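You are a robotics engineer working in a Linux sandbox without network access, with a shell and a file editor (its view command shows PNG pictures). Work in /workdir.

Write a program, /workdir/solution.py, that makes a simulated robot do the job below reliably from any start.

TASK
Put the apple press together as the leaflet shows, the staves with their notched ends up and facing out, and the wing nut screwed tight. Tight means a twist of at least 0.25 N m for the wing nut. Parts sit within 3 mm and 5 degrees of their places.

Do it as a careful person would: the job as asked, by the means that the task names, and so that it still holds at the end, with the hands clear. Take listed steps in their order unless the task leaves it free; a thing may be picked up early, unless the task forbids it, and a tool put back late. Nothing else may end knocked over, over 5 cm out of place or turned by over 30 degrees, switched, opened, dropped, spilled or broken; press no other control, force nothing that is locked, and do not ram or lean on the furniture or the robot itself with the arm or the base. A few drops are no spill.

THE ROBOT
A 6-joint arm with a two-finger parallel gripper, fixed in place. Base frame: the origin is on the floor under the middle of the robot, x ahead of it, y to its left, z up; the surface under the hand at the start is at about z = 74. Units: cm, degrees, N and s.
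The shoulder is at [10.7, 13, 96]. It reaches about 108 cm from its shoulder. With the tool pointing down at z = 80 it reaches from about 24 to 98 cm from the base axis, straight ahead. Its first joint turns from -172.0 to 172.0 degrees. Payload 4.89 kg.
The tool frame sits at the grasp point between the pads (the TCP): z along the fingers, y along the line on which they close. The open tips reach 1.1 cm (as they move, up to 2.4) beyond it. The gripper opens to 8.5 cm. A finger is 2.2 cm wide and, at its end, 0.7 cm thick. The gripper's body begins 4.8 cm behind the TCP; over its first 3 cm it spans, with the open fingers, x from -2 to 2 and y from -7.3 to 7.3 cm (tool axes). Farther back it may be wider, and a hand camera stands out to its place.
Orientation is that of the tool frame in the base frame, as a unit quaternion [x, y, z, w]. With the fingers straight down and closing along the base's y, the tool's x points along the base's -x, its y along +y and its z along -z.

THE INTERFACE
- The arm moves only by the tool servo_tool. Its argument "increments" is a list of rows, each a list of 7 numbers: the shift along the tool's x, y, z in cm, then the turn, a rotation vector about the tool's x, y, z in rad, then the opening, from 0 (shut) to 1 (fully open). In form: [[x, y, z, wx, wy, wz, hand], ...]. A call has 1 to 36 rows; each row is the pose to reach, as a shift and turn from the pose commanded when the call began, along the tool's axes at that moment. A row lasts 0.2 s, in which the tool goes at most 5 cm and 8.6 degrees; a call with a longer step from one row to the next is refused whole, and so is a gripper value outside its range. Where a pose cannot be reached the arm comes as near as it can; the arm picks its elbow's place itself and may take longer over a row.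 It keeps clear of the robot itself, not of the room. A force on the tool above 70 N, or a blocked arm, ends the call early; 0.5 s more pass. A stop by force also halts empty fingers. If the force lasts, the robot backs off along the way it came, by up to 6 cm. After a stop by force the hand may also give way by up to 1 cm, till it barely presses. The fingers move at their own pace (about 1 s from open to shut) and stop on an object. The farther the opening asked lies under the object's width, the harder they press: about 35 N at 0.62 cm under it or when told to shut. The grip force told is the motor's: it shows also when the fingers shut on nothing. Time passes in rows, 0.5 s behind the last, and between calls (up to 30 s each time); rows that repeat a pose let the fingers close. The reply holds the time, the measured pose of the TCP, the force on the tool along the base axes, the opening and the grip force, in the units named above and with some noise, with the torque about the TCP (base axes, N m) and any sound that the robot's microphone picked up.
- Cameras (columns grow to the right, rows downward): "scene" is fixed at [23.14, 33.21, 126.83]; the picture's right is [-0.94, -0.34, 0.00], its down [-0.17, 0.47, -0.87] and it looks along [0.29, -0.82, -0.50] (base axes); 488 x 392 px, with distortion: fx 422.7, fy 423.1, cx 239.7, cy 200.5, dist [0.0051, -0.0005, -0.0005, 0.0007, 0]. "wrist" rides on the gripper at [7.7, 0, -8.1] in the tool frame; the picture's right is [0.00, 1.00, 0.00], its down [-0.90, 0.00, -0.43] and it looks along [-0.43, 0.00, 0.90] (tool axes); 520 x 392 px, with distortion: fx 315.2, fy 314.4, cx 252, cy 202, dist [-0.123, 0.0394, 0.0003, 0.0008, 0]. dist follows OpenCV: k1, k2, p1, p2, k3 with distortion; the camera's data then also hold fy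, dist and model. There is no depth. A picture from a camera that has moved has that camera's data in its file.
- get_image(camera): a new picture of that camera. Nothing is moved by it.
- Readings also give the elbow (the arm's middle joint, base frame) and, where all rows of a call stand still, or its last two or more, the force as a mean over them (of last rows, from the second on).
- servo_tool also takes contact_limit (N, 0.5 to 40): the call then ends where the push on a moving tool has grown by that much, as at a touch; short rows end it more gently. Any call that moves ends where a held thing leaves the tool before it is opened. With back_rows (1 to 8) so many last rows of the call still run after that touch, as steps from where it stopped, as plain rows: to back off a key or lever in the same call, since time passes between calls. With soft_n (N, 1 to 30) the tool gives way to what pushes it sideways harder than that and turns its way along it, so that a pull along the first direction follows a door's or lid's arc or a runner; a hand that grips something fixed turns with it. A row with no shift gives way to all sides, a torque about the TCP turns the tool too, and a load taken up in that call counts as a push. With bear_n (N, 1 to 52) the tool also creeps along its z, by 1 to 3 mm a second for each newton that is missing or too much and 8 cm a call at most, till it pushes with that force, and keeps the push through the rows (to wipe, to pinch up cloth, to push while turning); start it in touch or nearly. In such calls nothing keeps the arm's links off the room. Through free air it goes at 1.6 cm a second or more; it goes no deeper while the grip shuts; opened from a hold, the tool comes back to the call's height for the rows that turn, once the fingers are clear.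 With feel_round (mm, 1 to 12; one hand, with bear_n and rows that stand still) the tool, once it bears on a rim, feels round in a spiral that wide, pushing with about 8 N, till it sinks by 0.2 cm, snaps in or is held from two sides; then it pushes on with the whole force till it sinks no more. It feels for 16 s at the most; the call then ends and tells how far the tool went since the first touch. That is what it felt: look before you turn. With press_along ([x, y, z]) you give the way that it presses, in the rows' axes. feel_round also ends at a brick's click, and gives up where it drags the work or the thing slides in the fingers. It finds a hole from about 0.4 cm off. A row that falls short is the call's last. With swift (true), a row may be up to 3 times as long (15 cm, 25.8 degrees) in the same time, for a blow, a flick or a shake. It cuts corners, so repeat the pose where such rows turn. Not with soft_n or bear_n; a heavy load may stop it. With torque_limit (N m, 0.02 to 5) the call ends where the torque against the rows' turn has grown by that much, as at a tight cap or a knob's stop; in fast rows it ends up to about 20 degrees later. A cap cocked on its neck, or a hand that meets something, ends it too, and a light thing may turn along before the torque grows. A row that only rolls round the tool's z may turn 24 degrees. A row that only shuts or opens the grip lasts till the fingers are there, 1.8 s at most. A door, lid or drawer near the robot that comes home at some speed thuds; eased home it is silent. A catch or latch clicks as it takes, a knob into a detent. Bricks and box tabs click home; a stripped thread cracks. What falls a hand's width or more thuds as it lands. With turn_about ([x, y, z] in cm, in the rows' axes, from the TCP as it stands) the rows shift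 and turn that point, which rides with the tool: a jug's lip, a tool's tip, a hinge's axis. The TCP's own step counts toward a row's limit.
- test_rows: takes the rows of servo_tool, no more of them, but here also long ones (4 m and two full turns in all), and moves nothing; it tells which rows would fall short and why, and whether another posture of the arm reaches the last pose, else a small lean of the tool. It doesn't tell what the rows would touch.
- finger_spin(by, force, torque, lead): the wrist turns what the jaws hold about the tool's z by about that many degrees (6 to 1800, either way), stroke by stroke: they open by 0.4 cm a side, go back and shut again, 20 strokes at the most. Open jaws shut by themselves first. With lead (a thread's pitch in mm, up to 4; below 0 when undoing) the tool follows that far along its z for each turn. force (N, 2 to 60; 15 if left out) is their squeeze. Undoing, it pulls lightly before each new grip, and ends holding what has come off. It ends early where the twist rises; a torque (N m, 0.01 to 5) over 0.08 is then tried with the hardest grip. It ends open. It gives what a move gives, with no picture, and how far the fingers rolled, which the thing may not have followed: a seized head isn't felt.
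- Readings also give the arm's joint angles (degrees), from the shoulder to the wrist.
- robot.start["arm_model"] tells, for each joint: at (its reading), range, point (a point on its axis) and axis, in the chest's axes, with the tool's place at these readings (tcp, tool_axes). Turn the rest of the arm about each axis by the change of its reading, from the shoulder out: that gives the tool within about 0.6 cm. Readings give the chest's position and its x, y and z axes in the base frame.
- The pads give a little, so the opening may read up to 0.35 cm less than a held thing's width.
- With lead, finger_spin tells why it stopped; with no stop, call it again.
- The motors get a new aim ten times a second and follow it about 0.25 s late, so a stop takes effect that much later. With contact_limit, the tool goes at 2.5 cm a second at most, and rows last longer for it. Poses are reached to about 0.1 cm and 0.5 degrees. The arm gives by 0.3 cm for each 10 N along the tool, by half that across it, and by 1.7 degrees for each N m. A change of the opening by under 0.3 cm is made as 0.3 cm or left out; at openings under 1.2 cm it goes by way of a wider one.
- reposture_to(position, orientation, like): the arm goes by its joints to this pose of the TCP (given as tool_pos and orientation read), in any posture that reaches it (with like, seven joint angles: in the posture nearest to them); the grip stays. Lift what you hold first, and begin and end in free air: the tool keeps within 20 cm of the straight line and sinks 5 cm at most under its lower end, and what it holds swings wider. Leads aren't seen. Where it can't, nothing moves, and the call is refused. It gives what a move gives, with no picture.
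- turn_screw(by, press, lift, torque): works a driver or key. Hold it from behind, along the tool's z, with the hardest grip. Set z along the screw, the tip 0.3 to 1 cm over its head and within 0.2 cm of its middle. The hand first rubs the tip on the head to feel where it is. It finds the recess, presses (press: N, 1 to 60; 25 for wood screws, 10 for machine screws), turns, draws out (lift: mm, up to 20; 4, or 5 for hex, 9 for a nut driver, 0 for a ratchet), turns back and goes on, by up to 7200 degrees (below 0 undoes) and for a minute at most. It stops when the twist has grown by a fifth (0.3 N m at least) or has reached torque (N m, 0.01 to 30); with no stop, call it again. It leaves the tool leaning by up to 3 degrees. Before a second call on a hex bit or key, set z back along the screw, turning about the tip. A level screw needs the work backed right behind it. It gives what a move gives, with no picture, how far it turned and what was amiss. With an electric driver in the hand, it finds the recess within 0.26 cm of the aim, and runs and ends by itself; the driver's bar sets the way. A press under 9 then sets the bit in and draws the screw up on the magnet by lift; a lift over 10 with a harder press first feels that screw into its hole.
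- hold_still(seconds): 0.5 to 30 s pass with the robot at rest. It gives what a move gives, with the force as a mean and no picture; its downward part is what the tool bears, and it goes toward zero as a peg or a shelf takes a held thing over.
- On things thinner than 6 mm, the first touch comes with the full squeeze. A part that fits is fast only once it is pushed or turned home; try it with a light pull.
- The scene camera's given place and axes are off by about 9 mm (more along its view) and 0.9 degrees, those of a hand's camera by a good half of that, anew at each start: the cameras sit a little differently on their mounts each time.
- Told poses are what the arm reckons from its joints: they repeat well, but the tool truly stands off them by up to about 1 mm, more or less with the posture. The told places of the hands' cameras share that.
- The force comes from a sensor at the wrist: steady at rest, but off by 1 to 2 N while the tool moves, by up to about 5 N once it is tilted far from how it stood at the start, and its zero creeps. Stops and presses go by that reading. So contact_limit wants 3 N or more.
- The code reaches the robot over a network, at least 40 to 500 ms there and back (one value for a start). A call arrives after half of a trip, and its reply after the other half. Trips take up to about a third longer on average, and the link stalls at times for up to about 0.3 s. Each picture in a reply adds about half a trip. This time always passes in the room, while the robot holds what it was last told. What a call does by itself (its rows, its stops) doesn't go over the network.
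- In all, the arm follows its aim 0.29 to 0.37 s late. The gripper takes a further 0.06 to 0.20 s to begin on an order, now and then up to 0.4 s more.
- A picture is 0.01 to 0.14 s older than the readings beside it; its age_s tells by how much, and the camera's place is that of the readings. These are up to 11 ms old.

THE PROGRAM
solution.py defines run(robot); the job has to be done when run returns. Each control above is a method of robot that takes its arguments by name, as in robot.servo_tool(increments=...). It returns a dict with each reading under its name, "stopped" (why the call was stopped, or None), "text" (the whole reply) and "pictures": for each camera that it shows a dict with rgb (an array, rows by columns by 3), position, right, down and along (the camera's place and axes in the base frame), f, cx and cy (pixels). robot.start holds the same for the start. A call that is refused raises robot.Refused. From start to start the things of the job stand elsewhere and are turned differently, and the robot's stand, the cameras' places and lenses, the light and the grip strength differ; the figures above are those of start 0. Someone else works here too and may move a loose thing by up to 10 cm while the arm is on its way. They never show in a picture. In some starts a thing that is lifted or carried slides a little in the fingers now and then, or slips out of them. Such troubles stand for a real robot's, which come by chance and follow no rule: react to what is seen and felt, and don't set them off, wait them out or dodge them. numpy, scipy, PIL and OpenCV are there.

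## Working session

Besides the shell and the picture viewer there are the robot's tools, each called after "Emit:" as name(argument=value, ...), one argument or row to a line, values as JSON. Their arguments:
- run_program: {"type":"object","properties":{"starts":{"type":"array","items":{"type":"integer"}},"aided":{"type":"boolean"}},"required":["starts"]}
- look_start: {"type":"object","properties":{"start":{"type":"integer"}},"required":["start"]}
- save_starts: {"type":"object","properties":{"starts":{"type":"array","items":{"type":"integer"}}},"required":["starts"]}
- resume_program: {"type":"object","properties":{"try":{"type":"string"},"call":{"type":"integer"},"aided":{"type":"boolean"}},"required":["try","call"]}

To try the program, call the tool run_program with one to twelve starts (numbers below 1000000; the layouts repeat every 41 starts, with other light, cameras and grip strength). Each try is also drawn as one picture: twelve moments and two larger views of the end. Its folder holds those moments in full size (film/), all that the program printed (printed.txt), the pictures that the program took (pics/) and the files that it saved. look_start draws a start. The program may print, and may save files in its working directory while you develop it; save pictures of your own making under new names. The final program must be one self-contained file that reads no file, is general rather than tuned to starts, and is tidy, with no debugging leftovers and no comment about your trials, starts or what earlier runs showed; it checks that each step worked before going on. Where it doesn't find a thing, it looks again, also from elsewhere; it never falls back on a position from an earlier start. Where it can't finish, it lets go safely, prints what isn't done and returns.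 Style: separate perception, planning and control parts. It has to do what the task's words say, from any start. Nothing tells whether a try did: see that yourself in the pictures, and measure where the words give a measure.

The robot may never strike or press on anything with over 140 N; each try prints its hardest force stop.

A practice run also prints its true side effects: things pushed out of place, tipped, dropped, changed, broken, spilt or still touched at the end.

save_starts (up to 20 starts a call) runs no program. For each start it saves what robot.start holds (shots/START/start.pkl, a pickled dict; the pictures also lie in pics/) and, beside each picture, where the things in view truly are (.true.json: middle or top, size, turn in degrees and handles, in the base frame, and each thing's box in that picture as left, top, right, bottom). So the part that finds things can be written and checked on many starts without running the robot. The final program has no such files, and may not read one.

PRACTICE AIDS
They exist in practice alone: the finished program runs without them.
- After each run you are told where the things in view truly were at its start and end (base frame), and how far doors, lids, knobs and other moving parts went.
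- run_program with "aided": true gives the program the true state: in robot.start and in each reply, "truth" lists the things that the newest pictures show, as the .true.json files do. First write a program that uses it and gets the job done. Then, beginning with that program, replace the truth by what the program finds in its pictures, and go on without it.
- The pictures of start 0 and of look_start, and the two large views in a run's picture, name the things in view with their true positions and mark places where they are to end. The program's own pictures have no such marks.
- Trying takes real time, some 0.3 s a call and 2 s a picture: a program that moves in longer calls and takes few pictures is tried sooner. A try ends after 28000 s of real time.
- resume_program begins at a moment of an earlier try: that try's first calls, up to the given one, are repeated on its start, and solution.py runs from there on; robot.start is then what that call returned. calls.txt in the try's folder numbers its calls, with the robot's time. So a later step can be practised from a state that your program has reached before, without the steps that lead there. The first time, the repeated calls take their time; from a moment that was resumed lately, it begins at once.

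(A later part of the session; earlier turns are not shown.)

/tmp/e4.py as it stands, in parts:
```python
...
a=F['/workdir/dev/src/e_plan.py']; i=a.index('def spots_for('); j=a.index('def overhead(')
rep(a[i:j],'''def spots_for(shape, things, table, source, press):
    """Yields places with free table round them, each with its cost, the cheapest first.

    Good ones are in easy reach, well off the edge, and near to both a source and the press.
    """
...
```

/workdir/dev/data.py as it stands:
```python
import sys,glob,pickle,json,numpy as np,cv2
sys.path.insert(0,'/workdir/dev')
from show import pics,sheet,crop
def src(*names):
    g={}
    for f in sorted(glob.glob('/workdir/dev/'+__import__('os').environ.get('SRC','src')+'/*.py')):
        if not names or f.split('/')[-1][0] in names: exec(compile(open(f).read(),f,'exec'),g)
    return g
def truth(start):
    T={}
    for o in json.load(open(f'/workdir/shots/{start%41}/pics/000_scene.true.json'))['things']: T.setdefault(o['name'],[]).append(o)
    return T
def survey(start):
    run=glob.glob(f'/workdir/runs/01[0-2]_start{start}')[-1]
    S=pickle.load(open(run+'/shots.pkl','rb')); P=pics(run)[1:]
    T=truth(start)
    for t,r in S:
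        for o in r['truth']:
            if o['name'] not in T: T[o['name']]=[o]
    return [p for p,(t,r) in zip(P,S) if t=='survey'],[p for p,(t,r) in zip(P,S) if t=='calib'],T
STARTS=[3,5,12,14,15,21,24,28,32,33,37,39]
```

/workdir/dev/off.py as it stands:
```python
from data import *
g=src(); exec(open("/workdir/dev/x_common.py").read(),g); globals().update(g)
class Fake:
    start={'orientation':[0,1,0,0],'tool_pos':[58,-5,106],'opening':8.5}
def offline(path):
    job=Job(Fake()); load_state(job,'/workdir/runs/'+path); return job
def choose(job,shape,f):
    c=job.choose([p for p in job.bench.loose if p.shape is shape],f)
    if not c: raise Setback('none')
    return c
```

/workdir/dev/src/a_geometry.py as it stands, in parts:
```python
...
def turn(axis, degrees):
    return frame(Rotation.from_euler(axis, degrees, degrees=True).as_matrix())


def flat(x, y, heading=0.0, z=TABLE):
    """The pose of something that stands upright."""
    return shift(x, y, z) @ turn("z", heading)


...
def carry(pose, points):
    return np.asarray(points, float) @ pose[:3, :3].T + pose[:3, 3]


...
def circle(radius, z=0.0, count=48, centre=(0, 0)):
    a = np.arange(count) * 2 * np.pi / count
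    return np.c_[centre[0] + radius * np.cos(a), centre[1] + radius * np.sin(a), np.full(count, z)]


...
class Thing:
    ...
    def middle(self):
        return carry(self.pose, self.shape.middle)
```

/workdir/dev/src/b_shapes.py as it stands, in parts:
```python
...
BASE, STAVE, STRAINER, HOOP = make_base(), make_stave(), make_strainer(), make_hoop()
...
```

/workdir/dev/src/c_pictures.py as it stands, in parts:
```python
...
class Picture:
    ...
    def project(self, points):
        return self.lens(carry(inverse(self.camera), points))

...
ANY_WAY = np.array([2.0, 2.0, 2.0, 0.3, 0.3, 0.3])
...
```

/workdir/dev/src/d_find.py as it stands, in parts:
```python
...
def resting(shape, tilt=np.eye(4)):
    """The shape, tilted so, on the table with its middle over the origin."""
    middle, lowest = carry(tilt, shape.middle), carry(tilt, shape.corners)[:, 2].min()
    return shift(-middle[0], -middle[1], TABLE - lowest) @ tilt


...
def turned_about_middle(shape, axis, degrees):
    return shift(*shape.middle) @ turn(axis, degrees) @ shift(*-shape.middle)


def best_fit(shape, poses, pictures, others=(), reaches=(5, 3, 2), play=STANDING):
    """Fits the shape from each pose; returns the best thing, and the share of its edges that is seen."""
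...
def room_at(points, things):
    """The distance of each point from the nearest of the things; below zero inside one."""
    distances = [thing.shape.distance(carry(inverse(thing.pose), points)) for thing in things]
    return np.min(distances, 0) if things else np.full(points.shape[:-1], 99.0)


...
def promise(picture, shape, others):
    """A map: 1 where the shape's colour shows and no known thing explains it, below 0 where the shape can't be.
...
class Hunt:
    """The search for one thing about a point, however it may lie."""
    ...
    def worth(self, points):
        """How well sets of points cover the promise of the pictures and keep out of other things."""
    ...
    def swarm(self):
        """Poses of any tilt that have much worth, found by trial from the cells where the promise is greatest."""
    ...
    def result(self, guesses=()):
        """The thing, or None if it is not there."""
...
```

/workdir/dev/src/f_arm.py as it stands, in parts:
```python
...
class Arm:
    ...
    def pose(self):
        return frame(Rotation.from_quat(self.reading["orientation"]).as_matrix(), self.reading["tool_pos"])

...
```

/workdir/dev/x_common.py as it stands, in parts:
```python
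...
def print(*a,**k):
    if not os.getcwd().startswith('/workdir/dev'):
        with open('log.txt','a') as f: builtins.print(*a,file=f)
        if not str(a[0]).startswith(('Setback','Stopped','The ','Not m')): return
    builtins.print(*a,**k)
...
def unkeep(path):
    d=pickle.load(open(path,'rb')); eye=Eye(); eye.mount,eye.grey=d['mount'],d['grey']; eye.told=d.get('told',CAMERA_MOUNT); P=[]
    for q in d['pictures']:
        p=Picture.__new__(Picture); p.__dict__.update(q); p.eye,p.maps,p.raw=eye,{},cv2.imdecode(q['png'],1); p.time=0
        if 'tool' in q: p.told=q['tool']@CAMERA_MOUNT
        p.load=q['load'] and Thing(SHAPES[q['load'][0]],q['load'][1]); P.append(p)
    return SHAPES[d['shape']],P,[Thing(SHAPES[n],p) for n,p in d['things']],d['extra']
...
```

View /workdir/runs/083_start8008/film.png

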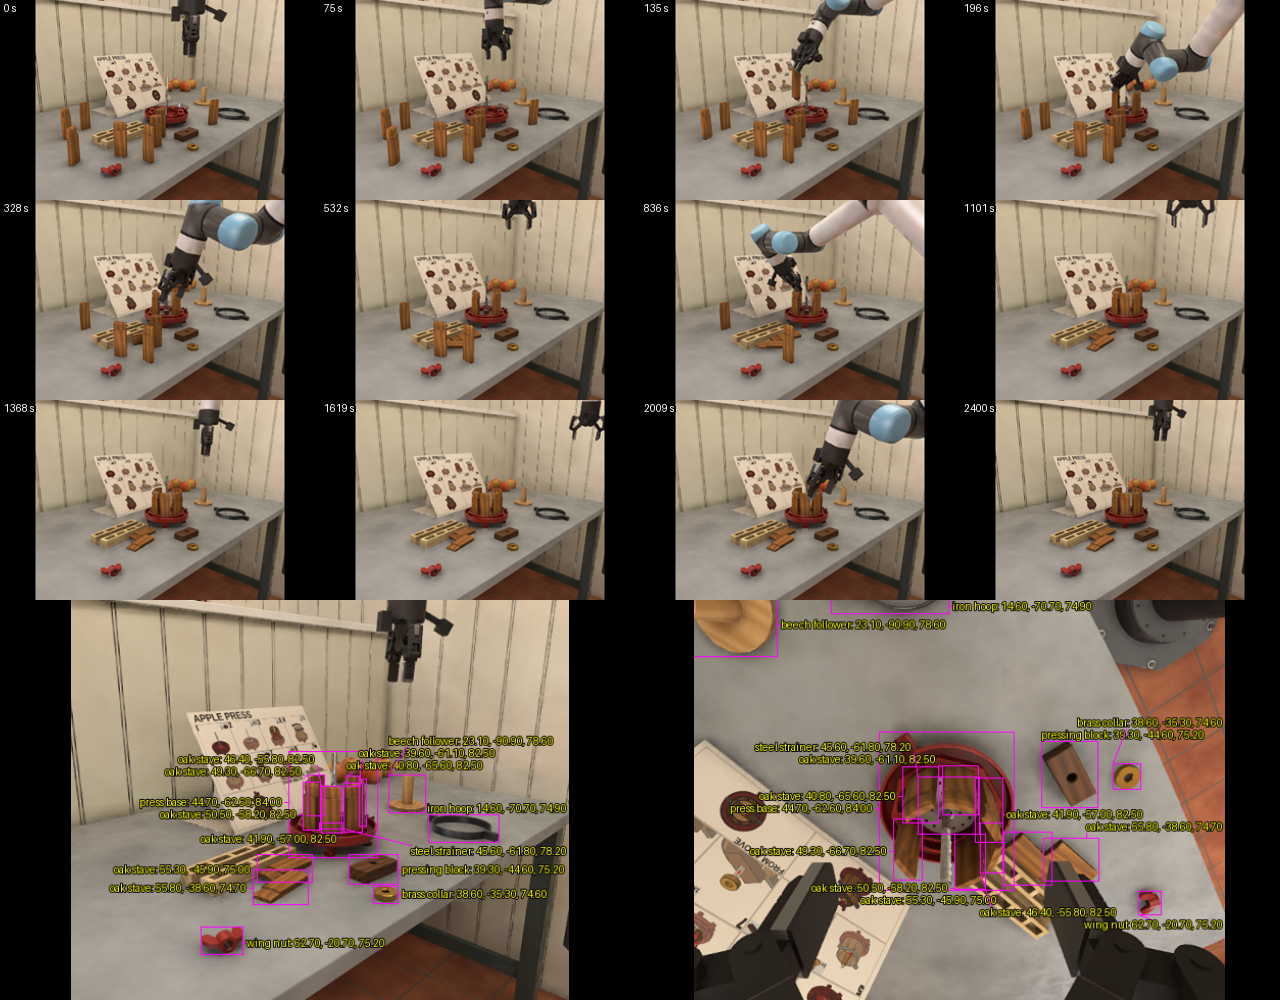

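```bash
cd /workdir; ls runs/083_start8008 | grep -v jpg | head -60 | tr '\n' ' '; grep -n "Setback\|found\|hunt\|cost\|shut" runs/083_start8008/log.txt | sed -n 8,50p | cut -c1-220; sed -n '/^class Hunt/,/^def /p' dev/src/d_find.py
```

```text
calls.txt film film.png held_0092_1.pkl held_0136_2.pkl held_0187_3.pkl held_0226_4.pkl held_0825_35.pkl held_0860_36.pkl held_0894_37.pkl hunt_0283_5.pkl hunt_0310_6.pkl hunt_0367_7.pkl hunt_0367_8.pkl hunt_0405_10.pkl hunt_0405_9.pkl hunt_0450_11.pkl hunt_0450_12.pkl hunt_0492_13.pkl hunt_0492_14.pkl hunt_0532_15.pkl hunt_0532_16.pkl hunt_0579_17.pkl hunt_0579_18.pkl hunt_0607_19.pkl hunt_0607_20.pkl hunt_0632_21.pkl hunt_0632_22.pkl hunt_0669_23.pkl hunt_0692_24.pkl hunt_0692_25.pkl hunt_0718_26.pkl hunt_0739_27.pkl hunt_0750_28.pkl hunt_0750_29.pkl hunt_0769_30.pkl hunt_0785_31.pkl hunt_0785_32.pkl hunt_0795_33.pkl hunt_0795_34.pkl hunt_0929_38.pkl hunt_0929_39.pkl hunt_0970_40.pkl hunt_0970_41.pkl hunt_1005_42.pkl hunt_1005_43.pkl hunt_1047_44.pkl hunt_1047_45.pkl hunt_1091_46.pkl hunt_1124_47.pkl hunt_1124_48.pkl hunt_1170_49.pkl hunt_1211_50.pkl hunt_1243_51.pkl hunt_1243_52.pkl hunt_1283_53.pkl hunt_1312_54.pkl hunt_1339_55.pkl hunt_1339_56.pkl hunt_1379_57.pkl 49:   shut t 219.2  [0.1, -0.3, 0.8] 1.0 
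60:stave [ 48.62 -44.26  79.5 ] cost 0.5 True lean 40
63:   shut t 254.9  [1.3, -0.8, 0.8] 1.0 
64:Setback: the stave slipped out of the fingers
72:  hunt stave 1.19 [ 53.47 -40.62  75.88] down [0. 1. 0.]  0.96 0.64 0.19
73:  hunt stave 1.17 [ 53.48 -40.64  75.88] down [0. 1. 0.]  0.93 0.68 0.19
75:  found stave off 0.14
76:stave [ 50.55 -36.7   79.5 ] cost 0.5 True lean 40
79:   shut t 339.9  [1.6, -0.6, 2.0] 1.0 
80:Setback: the stave slipped out of the fingers
107:  hunt stave 0.67 [  40.07 -120.63   79.39] down [-0.49  0.41  0.77] free 0.58 0.34 0.87
108:  hunt stave 0.67 [  40.07 -120.63   79.39] down [-0.49  0.41  0.77] free 0.58 0.34 0.87
109:  hunt stave 0.53 [  20.28 -133.48   78.13] down [-0.27 -0.86  0.42] free 0.47 0.23 0.57
112:  hunt stave 0.76 [  34.32 -128.04   77.11] down [-0.7  -0.39  0.6 ] free 0.61 0.66 -0.65
113:  hunt stave 0.67 [  34.42 -127.38   77.56] down [-0.66 -0.47  0.58] free 0.53 0.61 -0.21
115:  hunt stave 0.76 [  34.32 -128.04   77.11] down [-0.7  -0.39  0.6 ] free 0.61 0.66 -0.65
116:  hunt stave 0.68 [  34.65 -127.34   77.99] down [-0.51 -0.62  0.6 ] free 0.55 0.56 -0.06
119:stave [ 61.54 -30.33  79.5 ] cost 0.7 True lean 40
122:   shut t 811.4  [1.1, -0.2, 2.4] 1.0 
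133:stave [ 53.13 -27.11  79.5 ] cost 1.7 True lean 24
136:   shut t 852.0  [0.5, -0.3, 1.0] 1.0 
147:stave [ 77.92 -52.89  79.5 ] cost 2.5 True lean 24
150:   shut t 885.0  [0.8, -0.3, 1.1] 1.0 
162:Setback: the stave is nowhere to be seen
174:  hunt stave 0.64 [ 52.16 -40.68  79.23] down [0.11 0.03 0.99] free 0.48 0.64 0.22
175:  hunt stave 0.64 [ 52.16 -40.68  79.23] down [0.11 0.03 0.99] free 0.48 0.64 0.22
177:  hunt stave 0.61 [ 51.11 -45.04  78.57] down [ 0.59 -0.01  0.81] free 0.48 0.51 0.18
178:  hunt stave 0.61 [ 51.11 -45.04  78.57] down [ 0.59 -0.01  0.81] free 0.48 0.51 0.18
181:  hunt stave 0.55 [ 40.32 -55.61  88.05] down [-0.13 -0.7  -0.7 ] free 0.53 0.19 0.65
182:  hunt stave 0.52 [ 52.65 -40.61  79.43] down [ 0.03 -0.04  1.  ] free 0.45 0.18 0.41
184:  hunt stave 0.55 [ 40.32 -55.61  88.05] down [-0.13 -0.7  -0.7 ] free 0.53 0.19 0.65
185:  hunt stave 0.47 [  40.08 -119.54   78.35] down [-0.36 -0.55 -0.75] free 0.44 0.30 -0.00
186:  hunt stave 0.49 [  34.47 -129.36   76.56] down [ 0.86 -0.21  0.47] free 0.41 0.35 -0.59
188:  hunt stave 0.47 [  40.08 -119.54   78.35] down [-0.36 -0.55 -0.75] free 0.44 0.30 -0.00
189:  hunt stave 0.51 [  34.32 -128.82   76.85] down [ 0.84 -0.26  0.48] free 0.43 0.31 -0.44
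191:  hunt stave 0.87 [ 58.77 -34.2   78.78] down [ 0.23 -0.    0.97] free 0.78 0.32 -0.18
192:  hunt stave 0.87 [ 58.77 -34.2   78.78] down [ 0.23 -0.    0.97] free 0.78 0.32 -0.18
197:  hunt stave 0.66 [  20.6  -129.58   77.79] down [ 0.33  0.85 -0.41] free 0.54 0.68 0.52
198:  hunt stave 0.56 [  20.6  -133.84   77.18] down [ 0.25  0.94 -0.22] free 0.47 0.53 0.62
200:  hunt stave 0.66 [  20.6  -129.58   77.79] down [ 0.33  0.85 -0.41] free 0.54 0.68 0.52
201:  hunt stave 0.56 [  20.42 -133.64   77.02] down [-0.33 -0.89 -0.33] free 0.43 0.65 0.03
203:  hunt stave 0.66 [  33.87 -129.63   76.51] down [ 0.66  0.56 -0.5 ] free 0.55 0.60 -0.64
204:  hunt stave 0.71 [  34.54 -126.66   78.01] down [-0.49 -0.67  0.56] free 0.59 0.53 0.07
class Hunt:
    """The search for one thing about a point, however it may lie."""

    def __init__(self, shape, pictures, others, point, clutter=()):
        self.shape, self.pictures, self.others, self.area = shape, pictures, others, (point[:2] - 32, point[:2] + 32)
        self.maps = {picture: promise(picture, shape, others) for picture in pictures}
        skin = np.concatenate([solid.skin(0.8) for solid in shape.solids])
        self.skin = np.random.default_rng(0).permutation(skin)[:80]
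        self.volume = Volume(pictures, *self.area, np.arange(0.4, 24, 0.8), 0.8)
        self.cells = self.volume.points + self.volume.layers[:, None, None, None] * UP
        self.room = room_at(self.cells, [*others, *clutter])

    def worth(self, points):
        """How well sets of points cover the promise of the pictures and keep out of other things."""
        index = (points - self.cells[0, 0, 0])[..., [2, 0, 1]].reshape(-1, 3).T / self.volume.cell
        room = ndimage.map_coordinates(self.room, index, order=1, mode="nearest").reshape(points.shape[:-1])
        worth = 4 * (room + 0.35).clip(-1, 0)
        for picture, values in self.maps.items():
            pixels = picture.project(points)
            worth += sample(values, pixels) * picture.within(pixels) / len(self.maps)
        return worth.mean(-1)

    def swarm(self):
        """Poses of any tilt that have much worth, found by trial from the cells where the promise is greatest."""
        random = np.random.default_rng(0)
        skin = (np.r_[SIEVE_HOLES, circle(1, HUB_TOP, 2)] if self.shape is STRAINER else self.skin) - self.shape.middle
        votes = self.volume.votes(self.maps.get) * (self.room > 0.2)
        seeds = self.cells[votes > max(1.2, 0.6 * votes.max())]
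        if not len(seeds):
            return []

        def rated(turns, middles):
            points = skin @ turns.swapaxes(-1, -2) + middles[..., None, :]
            lift = np.clip(TABLE - points[..., 2].min(-1), 0, None)[..., None] * UP
            return self.worth(points + lift[..., None, :]), turns, middles + lift

        turns = Rotation.from_quat(random.normal(size=(8000, 4))).as_matrix()
        anchors = np.einsum("ijk,ik->ij", turns, random.choice(skin, len(turns)))
        worth, turns, middles = rated(turns, random.choice(seeds, len(turns)) - anchors)
        best = np.argsort(-worth)[:40]
        turns, middles = turns[best], middles[best]
        for size in np.geomspace(1.0, 0.1, 24):
            steps = size * random.normal(size=(40, 24, 6)) * (np.arange(24) > 0)[:, None]
            nudges = Rotation.from_rotvec(0.3 * steps[..., 3:].reshape(-1, 3)).as_matrix().reshape(40, 24, 3, 3)
            tried = rated(nudges @ turns[:, None], middles[:, None] + 0.7 * steps[..., :3])
            worth, turns, middles = (values[np.arange(40), tried[0].argmax(1)] for values in tried)
        poses = []
        for k in np.argsort(-worth):
            pose = frame(turns[k], middles[k]) @ shift(*-self.shape.middle)
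            if not any(gap(pose, other)[0] < 1.5 and gap(pose, other)[1] < 25 for other in poses):
                poses.append(pose)
        return poses[:5]

    def fits(self, poses, play):
        """The fits from these poses that the pictures bear out and that rest on something, with their marks."""
        found = []
        for pose in poses:
            thing, share = best_fit(self.shape, [pose], self.pictures, self.others, (6, 4, 3, 2), play)
            points = carry(thing.pose, 0.9 * self.skin + 0.1 * self.shape.middle)
            worth, room = self.worth(points), np.minimum(room_at(points, self.others), points[:, 2] - TABLE)
            if share > 0.4 and worth > 0.08 and -0.7 < room.min() < 0.9:
                thing.note = "%.2f %.2f %.2f" % (share, worth, room.min())  #D
                thing.play = play
                found.append((share + 0.2 * worth + 0.03 * thing.pose[2, 2] + 0.1 * (play is STANDING), thing))
        return sorted(found, key=lambda pair: -pair[0])

    def result(self, guesses=()):
        """The thing, or None if it is not there."""
        shape, look = self.shape, LOOKS[self.shape]
        usual = Volume(self.pictures, *self.area).candidates(shape, usual_rest(shape), look.headings, 12)
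        usual = [pose for pose in usual if not overlaps(Thing(shape, pose), self.others)][:2]
        usual = [spun(pose, shape, degrees) for pose in usual for degrees in look.spins]
        tilted = [*guesses, *self.swarm()]
        flips = [turned_about_middle(shape, axis, angle) for axis, angle in zip("xxyz", (0, 180, 180, 180))]
        nudges = [turned_about_middle(shape, axis, angle) for axis in "xyz" for angle in (-30, -12, 12, 30)]
        free = self.fits(usual + [pose @ flip for pose in tilted for flip in flips], ANY_WAY)
        leads = [thing for _, thing in free[:1]] + [Thing(shape, pose) for pose in tilted[:2]]
        rests = [(lead, pose) for lead in leads for pose in rests_near(lead)]
        lying = self.fits(usual + [pose for _, pose in rests], STANDING)
        if not lying or lying[0][0] < 1.05:
            stacked = [shift(*lead.middle - carry(pose, shape.middle)) @ pose for lead, pose in rests]
            free += self.fits(stacked, ANY_WAY)
            for changes in (nudges, flips, nudges) if free else ():
                best = max(free, key=lambda pair: pair[0])[1]
                free += self.fits([best.pose @ change for change in changes], ANY_WAY)
        thing = max(lying + free, key=lambda pair: pair[0], default=(0, None))[1]
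        if thing:  #D
            log("  hunt %s %.2f" % (shape.name, max(m for m, _ in lying + free)), thing.middle, "down", thing.pose[2, :3], "free" * (thing.play is ANY_WAY), thing.note)  #D
        if thing and (thing.play is ANY_WAY or lean_of(thing.pose @ inverse(usual_rest(shape))) > 5):
            thing.askew = self.pictures
        return thing


FAST = np.array([0.08, 0.06, 0.08, 0.01, 0.01, 0.01])
SLACK = np.array([0.3, 0.06, 0.3, 0.01, 0.08, 0.01])


class Load(Thing):
    """A part between the fingers; its pose is in the tool's frame."""

    def __init__(self, shape, pose, width):
        super().__init__(shape, pose)
        self.width = width

    def turn_round(self, picture, others):
        """Turns a stave that is held by its head round, if that is what the picture shows; returns whether it is."""
        other = self.pose @ shift(STAVE_HEAD) @ turn("z", 180) @ shift(-STAVE_HEAD)
        shares = [fit(Thing(STAVE, pose), [picture], FAST, (3, 2), others, held=True) for pose in (self.pose, other)]
        if shares[1] > max(shares[0] + 0.1, 0.35):
            self.pose = other
        return self.pose is other

    def follow(self, picture, others, doubt=1.0):
        """Follows the part if it has slid down or swung between the pads; returns the share of it that is seen.

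        The fit is less exact than the pose known from the grasp, so a change has to be clear, by the doubt.
        """
        down = -picture.tool[2, :3] * [1, 0, 1]

        def sight(depth, angle, play, reaches):
            seen = Thing(self.shape, shift(*depth * down) @ turn("y", angle) @ self.pose)
            return fit(seen, [picture], play, reaches, others, held=True, pivot=inverse(self.pose)[:3, 3]), seen

        options = [(sight(0, 0, FAST, (3, 2))[0], self.pose)]
        for depth in np.arange(0.2, 1.7, 0.2):
            share, seen = sight(depth, 0, FAST, (4, 2))
            options.append((share - 0.05 * doubt, shift(*((seen.middle - self.middle) @ down) * down) @ self.pose))
        for depth, angle in itertools.product((0, 0.5), (0, -5, 5, -12, 12)):
            share, seen = sight(depth, angle, SLACK, (6, 3, 2))
            options.append((share - 0.15 * doubt, seen.pose))
        share, pose = max(options, key=lambda option: option[0])
        log("  held %.2f %.2f %.2f" % (options[0][0], max(o[0] for o in options[1:9]), max(o[0] for o in options[9:])), loc(self.pose, pose))  #D
        self.pose = pose
        overlay("%04d_held" % picture.time, picture, [], [self], others)  #D
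        return share


def table_in(pictures):
```

```bash
cd /workdir/dev; sed -n 80,106p ../runs/083_start8008/log.txt | cut -c1-160; grep -n "def keep" -A14 x_common.py; ls ../runs/083_start8008/state*; sed -n '1,/^class Hunt/p' src/d_find.py
```

```text
Setback: the stave slipped out of the fingers
   at [ 49.94 -37.07  91.35] t 343.4 stopped in row 7: the held thing left the tool; the commanded pose is now the measured one [1.9, -0.1, 1.2] 0.0 
    support block 0.99 of 288
    support collar 0.96 of 306
    support wing nut 0.98 of 186
    support stave 0.95 of 291
    support stave 0.95 of 344
    support stave 0.08 of 321
    support block 0.97 of 248
    support collar 0.99 of 304
    support wing nut 0.98 of 169
    support stave 0.90 of 278
    support stave 0.96 of 292
    support wing nut 0.98 of 147
    support stave 0.99 of 236
    support stave 0.88 of 279
    support stave 0.99 of 256
    support wing nut 0.98 of 196
    support stave 0.88 of 275
    support stave 0.97 of 261
    support block 0.98 of 254
    support hoop 0.95 of 753
    support collar 1.00 of 296
    support stave 0.98 of 261
    support hoop 0.94 of 926
    support follower 1.00 of 334
    support hoop 0.95 of 902
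90:def keep(tag,shape,pictures,things,extra):
91-    KEPT[0]+=1
92-    P=[dict({k:v for k,v in p.__dict__.items() if k not in('maps','eye','load','raw')},png=cv2.imencode('.png',p.raw)[1],load=p.load and (p.load.shape.name,p.load.pose)) for p in pictures]
93-    if P: pickle.dump(dict(shape=shape.name,pictures=P,told=pictures[0].eye.told,mount=pictures[0].eye.mount,grey=pictures[0].eye.grey,things=[(t.shape.name,t.pose) for t in things],extra=extra),open('%s_%04d_%d.pkl'%(tag,Picture.time,KEPT[0]),'wb'))
94-def unkeep(path):
95-    d=pickle.load(open(path,'rb')); eye=Eye(); eye.mount,eye.grey=d['mount'],d['grey']; eye.told=d.get('told',CAMERA_MOUNT); P=[]
96-    for q in d['pictures']:
97-        p=Picture.__new__(Picture); p.__dict__.update(q); p.eye,p.maps,p.raw=eye,{},cv2.imdecode(q['png'],1); p.time=0
98-        if 'tool' in q: p.told=q['tool']@CAMERA_MOUNT
99-        p.load=q['load'] and Thing(SHAPES[q['load'][0]],q['load'][1]); P.append(p)
100-    return SHAPES[d['shape']],P,[Thing(SHAPES[n],p) for n,p in d['things']],d['extra']
101-RATE={}
102-DROPS={}
103-def sabotage(job,when):
104-    a=job.arm; k=len(job.bench.mounted)
../runs/083_start8008/state_110.pkl
../runs/083_start8008/state_132.pkl
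../runs/083_start8008/state_37.pkl
../runs/083_start8008/state_385.pkl
../runs/083_start8008/state_406.pkl
../runs/083_start8008/state_431.pkl
../runs/083_start8008/state_57.pkl
../runs/083_start8008/state_83.pkl
# =============================================================================
# Perception: finding things on the table
# =============================================================================

AREA = np.array([(-25.0, -125.0), (130.0, 125.0)])
ROBOT_FOOT = 60.0
LAYERS = np.array([0.4, 1.1, 1.9, 3.2, 5.0, 7.0, 8.8, 10.3])


def aim_of(camera):
    """The point just over the table at which a fixed camera looks."""
    eye, along = np.array(camera["position"]), np.array(camera["along"])
    return eye + along * (TABLE + 6 - eye[2]) / along[2]


def resting(shape, tilt=np.eye(4)):
    """The shape, tilted so, on the table with its middle over the origin."""
    middle, lowest = carry(tilt, shape.middle), carry(tilt, shape.corners)[:, 2].min()
    return shift(-middle[0], -middle[1], TABLE - lowest) @ tilt


class Volume:
    """A grid over a stretch of the table, and where each of its points lies in some pictures."""

    def __init__(self, pictures, low, high, layers=LAYERS, cell=0.5):
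        self.low, self.cell, self.layers = np.array(low, float), cell, layers
        self.points = grid(*(np.arange(a, b, cell) for a, b in zip(low, high)), [TABLE])[:, :, 0].astype(np.float32)
        self.views, self.made = [], {}
        for picture in pictures:
            rough = self.points[::8, ::8]
            inside = np.any([picture.within(picture.project(rough + z * UP), -60) for z in layers[[0, -1]]], 0)
            if inside.any():
                window = tuple(slice(max(8 * index.min() - 8, 0), 8 * index.max() + 8) for index in np.nonzero(inside))
                pixels = np.array([picture.project(self.points[window] + z * UP) for z in layers], np.float32)
                self.views.append((picture, (slice(None), *window), pixels, picture.shows(pixels)))
        self.count = self.votes(lambda picture: np.ones(picture.size[::-1], np.float32))

    def votes(self, map_of):
        """At each point, the sum over the pictures of a map's value."""
        total = np.zeros((len(self.layers), *self.points.shape[:2]), np.float32)
        for picture, window, pixels, shown in self.views:
            total[window] += sample(map_of(picture), pixels) * shown
        return total

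    def evidence(self, colour):
        """Near 1 where all pictures show the colour; below zero where they show the bare table."""
        if colour not in self.made:
            votes = self.votes(lambda picture: picture.map(colour))
            if colour != "steel":
                votes -= self.votes(lambda picture: picture.map("empty") * (1 - picture.map(colour)))
            self.made[colour] = votes / (self.count + 0.3)
        return self.made[colour]

    def candidates(self, shape, rest, headings, count):
        """The likeliest poses of a shape that lies on the table as rest says."""
        evidence = self.evidence(shape.colour)
        span = np.arange(-1, 1.001, 1 / np.ceil((shape.radius + 2) / self.cell))
        span *= self.cell / (span[1] - span[0])
        scores = np.zeros((len(headings), *evidence.shape[1:]), np.float32)
        for score, heading in zip(scores, headings):
            around = carry(inverse(turn("z", heading) @ rest), grid(span, span, TABLE + self.layers))
            distance = shape.distance(around)
            inside = (distance < 0.15) & (distance > -3.0)
            shell = (distance > 0.8) & (distance < 2.0) & inside.any((0, 1))
            for k in np.nonzero(inside.any((0, 1)))[0]:
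                score += cv2.filter2D(evidence[k], -1, np.float32(inside[..., k] / inside.sum()))
                score -= cv2.filter2D(evidence[k].clip(0), -1, np.float32(0.7 * shell[..., k] / shell.sum()))
        best, found = scores.max(0), []
        peaks = np.argwhere((best == ndimage.maximum_filter(best, 5)) & (best > 0.08))
        for i, j in peaks[np.argsort(-best[tuple(peaks.T)])][:count]:
            found.append(flat(*self.points[i, j, :2], headings[scores[:, i, j].argmax()], 0) @ rest)
        return found


def belied(thing, pictures, others, least):
    """Whether the pictures should show the thing well, but have less than a share of its edges in place."""
    good, total = np.sum([Edges(picture, thing, 3, others).agreement(2) for picture in pictures] + [(0, 0)], axis=0)
    log("    support %s %.2f of %d" % (thing.shape.name, good / max(total, 1), total))  #D
    return total > 50 and good < least * total


def in_view(thing, pictures):
    return [picture for picture in pictures if picture.within(picture.project(thing.middle), -40)]


def spun(pose, shape, degrees):
    """The pose turned about the upright through the shape's middle."""
    middle = shift(*carry(pose, shape.middle))
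    return middle @ turn("z", degrees) @ inverse(middle) @ pose


def turned_about_middle(shape, axis, degrees):
    return shift(*shape.middle) @ turn(axis, degrees) @ shift(*-shape.middle)


def best_fit(shape, poses, pictures, others=(), reaches=(5, 3, 2), play=STANDING):
    """Fits the shape from each pose; returns the best thing, and the share of its edges that is seen."""
    fits = []
    for pose in poses:
        thing = Thing(shape, pose)
        showing = in_view(thing, pictures)
        fits.append((thing, fit(thing, showing, play, reaches, others) if showing else 0))
    return max(fits, key=lambda found: found[1], default=(None, 0))


def swung(part, pictures, others):
    """The pose in which the pictures show a part that is free to swing about the spindle."""
    starts = [part.pose @ turn("z", degrees) for degrees in range(0, 180, 12)]
    near, share = best_fit(part.shape, starts[:1], pictures, others, (6, 3, 2), ON_SPINDLE)
    far, better = best_fit(part.shape, starts[1:], pictures, others, (6, 3, 2), ON_SPINDLE)
    log("  swung %s %.2f %.1f  %.2f %.1f" % (part.shape.name, share, off(part.pose, near.pose)[5], better, off(part.pose, far.pose)[5]))  #D
    seen = part if max(share, better) < 0.4 else far if better > share + 0.04 else near
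    return part.pose @ turn("z", heading_of(seen.pose) - heading_of(part.pose))


def room_at(points, things):
    """The distance of each point from the nearest of the things; below zero inside one."""
    distances = [thing.shape.distance(carry(inverse(thing.pose), points)) for thing in things]
    return np.min(distances, 0) if things else np.full(points.shape[:-1], 99.0)


def overlaps(thing, others):
    inner = (thing.shape.corners + thing.shape.middle) / 2
    return room_at(carry(thing.pose, np.r_[inner, thing.shape.middle[None]]), others).min() < -0.1


Look = namedtuple("Look", "headings spins reaches")
ROUND, TWOFOLD, ALL_WAYS = (0,), range(0, 180, 10), range(0, 360, 10)
LOOKS = {
    LEAFLET: Look(range(0, 360, 6), (0, 180), (25, 15, 8, 4, 2)),
    HOLDER: Look(TWOFOLD, (0,), (8, 5, 3, 2)),
    FOLLOWER: Look(ROUND, (0,), (6, 3, 2)),
    BLOCK: Look(TWOFOLD, (0,), (6, 3, 2)),
    HOOP: Look(TWOFOLD, (0, -7, 7, -14, 14), (6, 4, 3, 2)),
    STRAINER: Look(ROUND, (0, 11, 22, 33), (5, 3, 2)),
    COLLAR: Look(ROUND, (0,), (6, 3, 2)),
    NUT: Look(ALL_WAYS, (0, 180), (6, 3, 2)),
    STAVE: Look(TWOFOLD, (0, -20, 20, 180, 160, 200), (6, 4, 3, 2)),
}


def usual_rest(shape):
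    return resting(shape, turn("x", 90 * (shape is NUT)))


def find(shape, volume, pictures, others, number=1, least=0.4):
    """Finds up to a number of things of one shape, at rest on the table, that are not among the others."""
    look, found, kept = LOOKS[shape], [], []
    for pose in volume.candidates(shape, usual_rest(shape), look.headings, 2 * number + 3):
        if not overlaps(Thing(shape, pose), others):
            poses = [spun(pose, shape, degrees) for degrees in look.spins]
            found.append(best_fit(shape, poses, pictures, others, look.reaches))
    for thing, share in sorted(found, key=lambda pair: -pair[1]):
        if share > least and len(kept) < number and not overlaps(thing, [*others, *kept]):
            kept.append(thing)
    return kept


def distance_to(mask):
    return cv2.distanceTransform(np.uint8(mask < 0.5), cv2.DIST_L2, 3)


def promise(picture, shape, others):
    """A map: 1 where the shape's colour shows and no known thing explains it, below 0 where the shape can't be.

    The strainer is as grey as the table, so its holes stand for its colour.
    """
    explained, covered = picture.map("hand").copy(), picture.map("hand").copy()
    for thing in others:
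        mask = picture.paint(thing.shape, thing.pose)
        alike = thing.shape.colour in (shape.colour, "paper")
        covered = np.maximum(covered, mask)
        explained = np.maximum(explained, mask if alike else mask * (picture.map(thing.shape.colour) > 0.3))
    colour = picture.map(shape.colour)
    if shape is STRAINER:
        colour = cv2.morphologyEx(colour, cv2.MORPH_CLOSE, np.ones((13, 13), np.uint8))
        telling = np.clip(1 - distance_to(picture.map("spots")) / 6, 0.2, 1)
    else:
        telling = cv2.dilate(explained, np.ones((5, 5), np.uint8)) == 0
    return cv2.blur(colour * telling, (3, 3)) - np.minimum(distance_to(np.maximum(colour, covered)) / 4, 2)


OTHER_RESTS = {
    STAVE: [turn("y", 90), turn("y", -90), turn("x", 90), turn("x", -90), turn("x", 180)],
    STRAINER: [turn("x", 180)],
    FOLLOWER: [FOLLOWER_ON_SIDE],
    BLOCK: [turn("x", 90), turn("y", 90)],
    NUT: [np.eye(4), turn("x", -90)],
}


def rests_near(thing):
    """The poses in which a thing would be at rest on the table, about where it is and pointing as it does."""
    poses = []
    for rest in [usual_rest(thing.shape), *(resting(thing.shape, tilt) for tilt in OTHER_RESTS.get(thing.shape, ()))]:
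        axis = turn("y", -90 * (abs(rest[2, 2]) < 0.7))
        heading = heading_of(thing.pose @ axis) - heading_of(rest @ axis)
        poses += [flat(*thing.middle[:2], heading + half, 0) @ rest for half in (0, 180)]
    return poses


class Hunt:
```

```bash
cd /workdir/dev; cat > t82.py <<'E'
from off import *
R='083_start8008'
job=offline(R+'/state_132.pkl'); b=job.bench
shape,P,things,point=unkeep('/workdir/runs/'+R+'/hunt_0367_7.pkl')
print(point,[(t.shape.name,t.middle.round(1)) for t in things])
for name,cl in (('clutter',b.clutter),('none',[])):
    h=Hunt(shape,P,things,point,cl); r=h.result([]); print(name,r and r.middle)
for m in ([55.8,-38.6,74.7],[55.3,-45.9,75.0],[53.5,-40.6,75.9]):
    print(m,room_at(np.array([m]),b.clutter))
ims=[]
for p in P:
    pr=promise(p,shape,things); im=p.raw[...,::-1].copy() if p.raw.ndim==3 else p.raw
    ims.append(np.vstack([im,cv2.applyColorMap(np.uint8((pr+2)/3*255),cv2.COLORMAP_JET)]))
cv2.imwrite('/workdir/v/a.png',cv2.resize(np.hstack(ims),None,fx=0.75,fy=0.75,interpolation=cv2.INTER_AREA))
E
python3 t82.py; sed -n '/^class Clutter/,/^def \|^class [A-BD-Z]/p' src/d_find.py
```

```text
[ 50.65 -36.7   85.37] [('base', array([ 44.6, -62.5,  84. ])), ('strainer', array([ 45.5, -61.8,  78.2])), ('stave', array([ 41.8, -57. ,  82.5])), ('stave', array([ 50.3, -58.1,  82.5])), ('stave', array([ 40.7, -65.5,  82.5])), ('follower', array([ 23. , -90.7,  78.5])), ('block', array([ 39.2, -44.6,  75.2])), ('hoop', array([ 14.5, -70.6,  74.9])), ('collar', array([ 38.5, -35.3,  74.6])), ('wing nut', array([ 62.5, -20.7,  75.2])), ('stave', array([ 77.9, -52.9,  79.5])), ('stave', array([ 61.5, -30.3,  79.5])), ('stave', array([ 53.1, -27.1,  79.5])), ('leaflet', array([ 60.9, -87.7,  87.7])), ('stave holder', array([ 62.1, -45.2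,  75.2]))]
clutter None
none None
[55.8, -38.6, 74.7] [54.58]
[55.3, -45.9, 75.0] [52.32]
[53.5, -40.6, 75.9] [56.44]
class Clutter:
    """Whatever else stands on the table or behind it: the space that no picture shows as empty or as a known thing."""

    def __init__(self, pictures, known, table):
        self.cell, heights = 2.0, np.arange(1.0, 40, 2.0)
        volume = Volume(pictures, *AREA, layers=heights, cell=self.cell)

        def unexplained(picture):
            mask = picture.map("empty").copy()
            for thing in known:
                picture.paint(thing.shape, thing.pose, mask)
            return 1 - cv2.dilate(cv2.blur(mask, (3, 3)), np.ones((7, 7), np.uint8))

        empty = volume.votes(lambda picture: cv2.blur(picture.map("empty"), (7, 7))) > 0.8
        foot = (volume.votes(unexplained)[0] > 0.6) & ~empty[0]
        reach = np.linalg.norm(volume.points[..., :2], axis=2, keepdims=True).clip(1)
        nearer = volume.points * (1 - 12 * np.array([1, 1, 0]) / reach)
        foot &= (np.minimum(table.distance(volume.points), table.distance(nearer)) < -1) & (reach[..., 0] > ROBOT_FOOT)
        filled = ndimage.binary_opening(foot, np.ones((2, 2))) & ~np.logical_or.accumulate(empty, 0)
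        filled[0, 0, 0] = True
        self.field = (ndimage.distance_transform_edt(~filled) - 1) * self.cell
        self.origin = np.array([TABLE + heights[0], *AREA[0]])

    def distance(self, points):
        index = (points[..., [2, 0, 1]] - self.origin) / self.cell
        above = np.maximum(index[..., 0] - len(self.field) + 1, 0) * self.cell
        found = ndimage.map_coordinates(self.field, index.reshape(-1, 3).T, order=1, mode="nearest")
        return found.reshape(above.shape) + above
```

View /workdir/v/a.png

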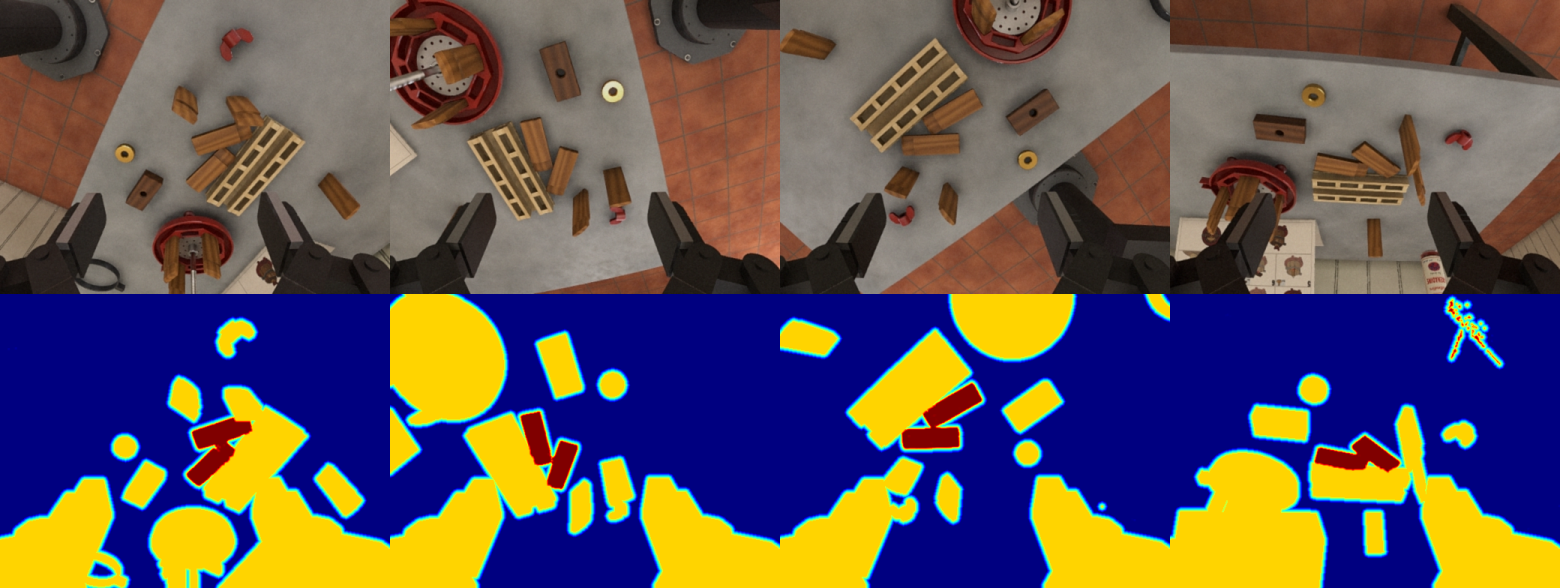

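```bash
cd /workdir/dev; cat > t83.py <<'E'
from off import *
R='083_start8008'
shape,P,things,point=unkeep('/workdir/runs/'+R+'/hunt_0367_7.pkl')
h=Hunt(shape,P,things,point,[])
def pts(p): return carry(p,0.9*h.skin+0.1*shape.middle)
S=h.swarm()
for p in S:
    t,sh=best_fit(shape,[p],P,things,(6,4,3,2),ANY_WAY)
    print('swarm',carry(p,shape.middle),p[:3,2],p[:3,0],'%.2f'%h.worth(pts(p)),'->',t.middle,'%.2f %.2f'%(sh,h.worth(pts(t.pose))))
for m,hd in (([55.8,-38.6,74.7],-34),([55.3,-45.9,75.0],-39)):
    best=[]
    for rest in (turn('y',90),turn('y',-90)):
        for a in range(0,360,10):
            p=flat(*m[:2],a,0)@resting(STAVE,rest); best.append((h.worth(pts(p)),a,p))
    best.sort(key=lambda x:-x[0])
    for w,a,p in best[:4]:
        t,sh=best_fit(shape,[p],P,things,(6,4,3,2),ANY_WAY)
        print('true',m,a,'%.2f'%w,'->',t.middle,t.pose[:3,2],t.pose[:3,0],'%.2f %.2f'%(sh,h.worth(pts(t.pose))))
E
python3 t83.py
```

```text
swarm [ 54.49 -41.05  75.69] [-0.58 -0.81 -0.03] [-0.62  0.47 -0.62] 0.95 -> [ 54.61 -40.96  76.59] 0.13 0.86
swarm [ 55.98 -39.68  76.02] [0.62 0.79 0.  ] [ 0.73 -0.57  0.37] 0.93 -> [ 55.7  -39.86  76.  ] 0.11 0.90
swarm [ 55.87 -40.27  75.9 ] [-0.59 -0.81 -0.02] [-0.77  0.57 -0.29] 0.94 -> [ 56.01 -40.21  75.65] 0.11 0.94
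swarm [ 54.62 -40.85  75.9 ] [-0.57 -0.82 -0.  ] [ 0.82 -0.57 -0.03] 0.92 -> [ 54.54 -41.26  75.66] 0.22 0.84
swarm [ 56.36 -39.88  76.02] [-0.67 -0.74 -0.01] [ 0.67 -0.61  0.42] 0.92 -> [ 56.06 -39.84  75.98] 0.09 0.91
true [55.8, -38.6, 74.7] 220 0.75 -> [ 54.63 -37.92  75.15] [ 0.93  0.36 -0.  ] [-0.05  0.14  0.99] 0.11 0.11
true [55.8, -38.6, 74.7] 230 0.75 -> [ 55.31 -38.28  74.91] [ 0.76  0.65 -0.06] [-0.04  0.13  0.99] 0.08 0.63
true [55.8, -38.6, 74.7] 240 0.74 -> [ 55.54 -38.87  75.1 ] [ 0.43  0.9  -0.08] [-0.01  0.09  1.  ] 0.09 0.82
true [55.8, -38.6, 74.7] 250 0.73 -> [ 55.49 -38.67  74.81] [ 0.37  0.92 -0.14] [-0.03  0.17  0.99] 0.07 0.74
true [55.3, -45.9, 75.0] 140 0.47 -> [ 54.95 -46.98  74.61] [-0.58  0.8  -0.15] [ 0.14 -0.09 -0.99] 0.16 0.44
true [55.3, -45.9, 75.0] 130 0.47 -> [ 54.98 -46.56  75.58] [-0.54  0.79 -0.29] [ 0.19 -0.22 -0.96] 0.12 0.43
true [55.3, -45.9, 75.0] 150 0.46 -> [ 54.16 -47.56  74.42] [-0.61  0.78 -0.12] [ 0.07 -0.09 -0.99] 0.15 0.43
true [55.3, -45.9, 75.0] 100 0.46 -> [ 56.85 -45.42  75.05] [-0.54  0.84 -0.05] [ 0.08 -0.01 -1.  ] 0.11 0.44
```

```bash
cd /workdir/dev; cat > t84.py <<'E'
from off import *
R='083_start8008'
shape,P,things,point=unkeep('/workdir/runs/'+R+'/hunt_0367_7.pkl')
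h=Hunt(shape,P,things,point,[])
def pts(p): return carry(p,0.9*h.skin+0.1*shape.middle)
C=[]
for x in np.arange(48,62,0.7):
  for y in np.arange(-50,-32,0.7):
    Q=np.array([flat(x,y,a,0)@resting(STAVE,turn('y',90)) for a in range(0,180,10)])
    w=h.worth(np.array([pts(p) for p in Q])); C+=list(zip(w,Q))
C.sort(key=lambda c:-c[0]); seen=[]; T=[]
for w,p in C[:400]:
    m=carry(p,shape.middle)
    if any(np.linalg.norm(m-s)<2.5 for s in seen): continue
    seen.append(m)
    flips = [turned_about_middle(shape, axis, angle) for axis, angle in zip("xxyz", (0, 180, 180, 180))]
    t,sh=best_fit(shape,[p@f for f in flips],P,things,(6,4,3,2),ANY_WAY); T.append(t)
    print(m,p[:3,2],'%.2f'%w,'->',t.middle,t.pose[:3,2],t.pose[:3,0],'%.2f %.2f'%(sh,h.worth(pts(t.pose))))
ims=[]
for p in P:
    im=p.raw[...,::-1].copy()
    c=p.project(np.array([55.,-42,75])).astype(int)
    for m in ([55.8,-38.6,74.7],[55.3,-45.9,75.0]): cv2.circle(im,tuple(int(v) for v in p.project(np.array(m))),2,(0,255,0),-1)
    for t in T[:2]:
        for q in p.project(carry(t.pose,STAVE.corners)): cv2.circle(im,tuple(int(v) for v in q),1,(255,0,0),-1)
    x0,y0=max(c[0]-75,0),max(c[1]-75,0)
    ims.append(cv2.resize(im[y0:y0+150,x0:x0+150],(390,390),interpolation=cv2.INTER_CUBIC))
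cv2.imwrite('/workdir/v/a.png',np.hstack(ims))
E
python3 t84.py
```

```text
[ 54.3 -43.   74.7] [0.77 0.64 0.  ] 0.88 -> [ 53.92 -43.15  74.86] [0.83 0.56 0.  ] [-0.09  0.12  0.99] 0.79 0.93
[ 57.8 -36.7  74.7] [0.98 0.17 0.  ] 0.87 -> [ 57.5  -36.65  74.96] [0.99 0.12 0.04] [-0.04 -0.03  1.  ] 0.85 0.93
[ 56.4 -39.5  74.7] [0.34 0.94 0.  ] 0.86 -> [ 56.3  -39.64  74.85] [-0.38 -0.93  0.  ] [ 0.02 -0.01 -1.  ] 0.13 0.84
[ 59.2 -38.8  74.7] [0.5  0.87 0.  ] 0.75 -> [ 58.77 -38.67  74.89] [-0.57 -0.82  0.  ] [ 0.09 -0.06  0.99] 0.18 0.63
[ 53.6 -40.2  74.7] [0.17 0.98 0.  ] 0.67 -> [ 53.73 -40.44  74.66] [0.03 1.   0.09] [ 0.09 -0.1   0.99] 0.19 0.75
```

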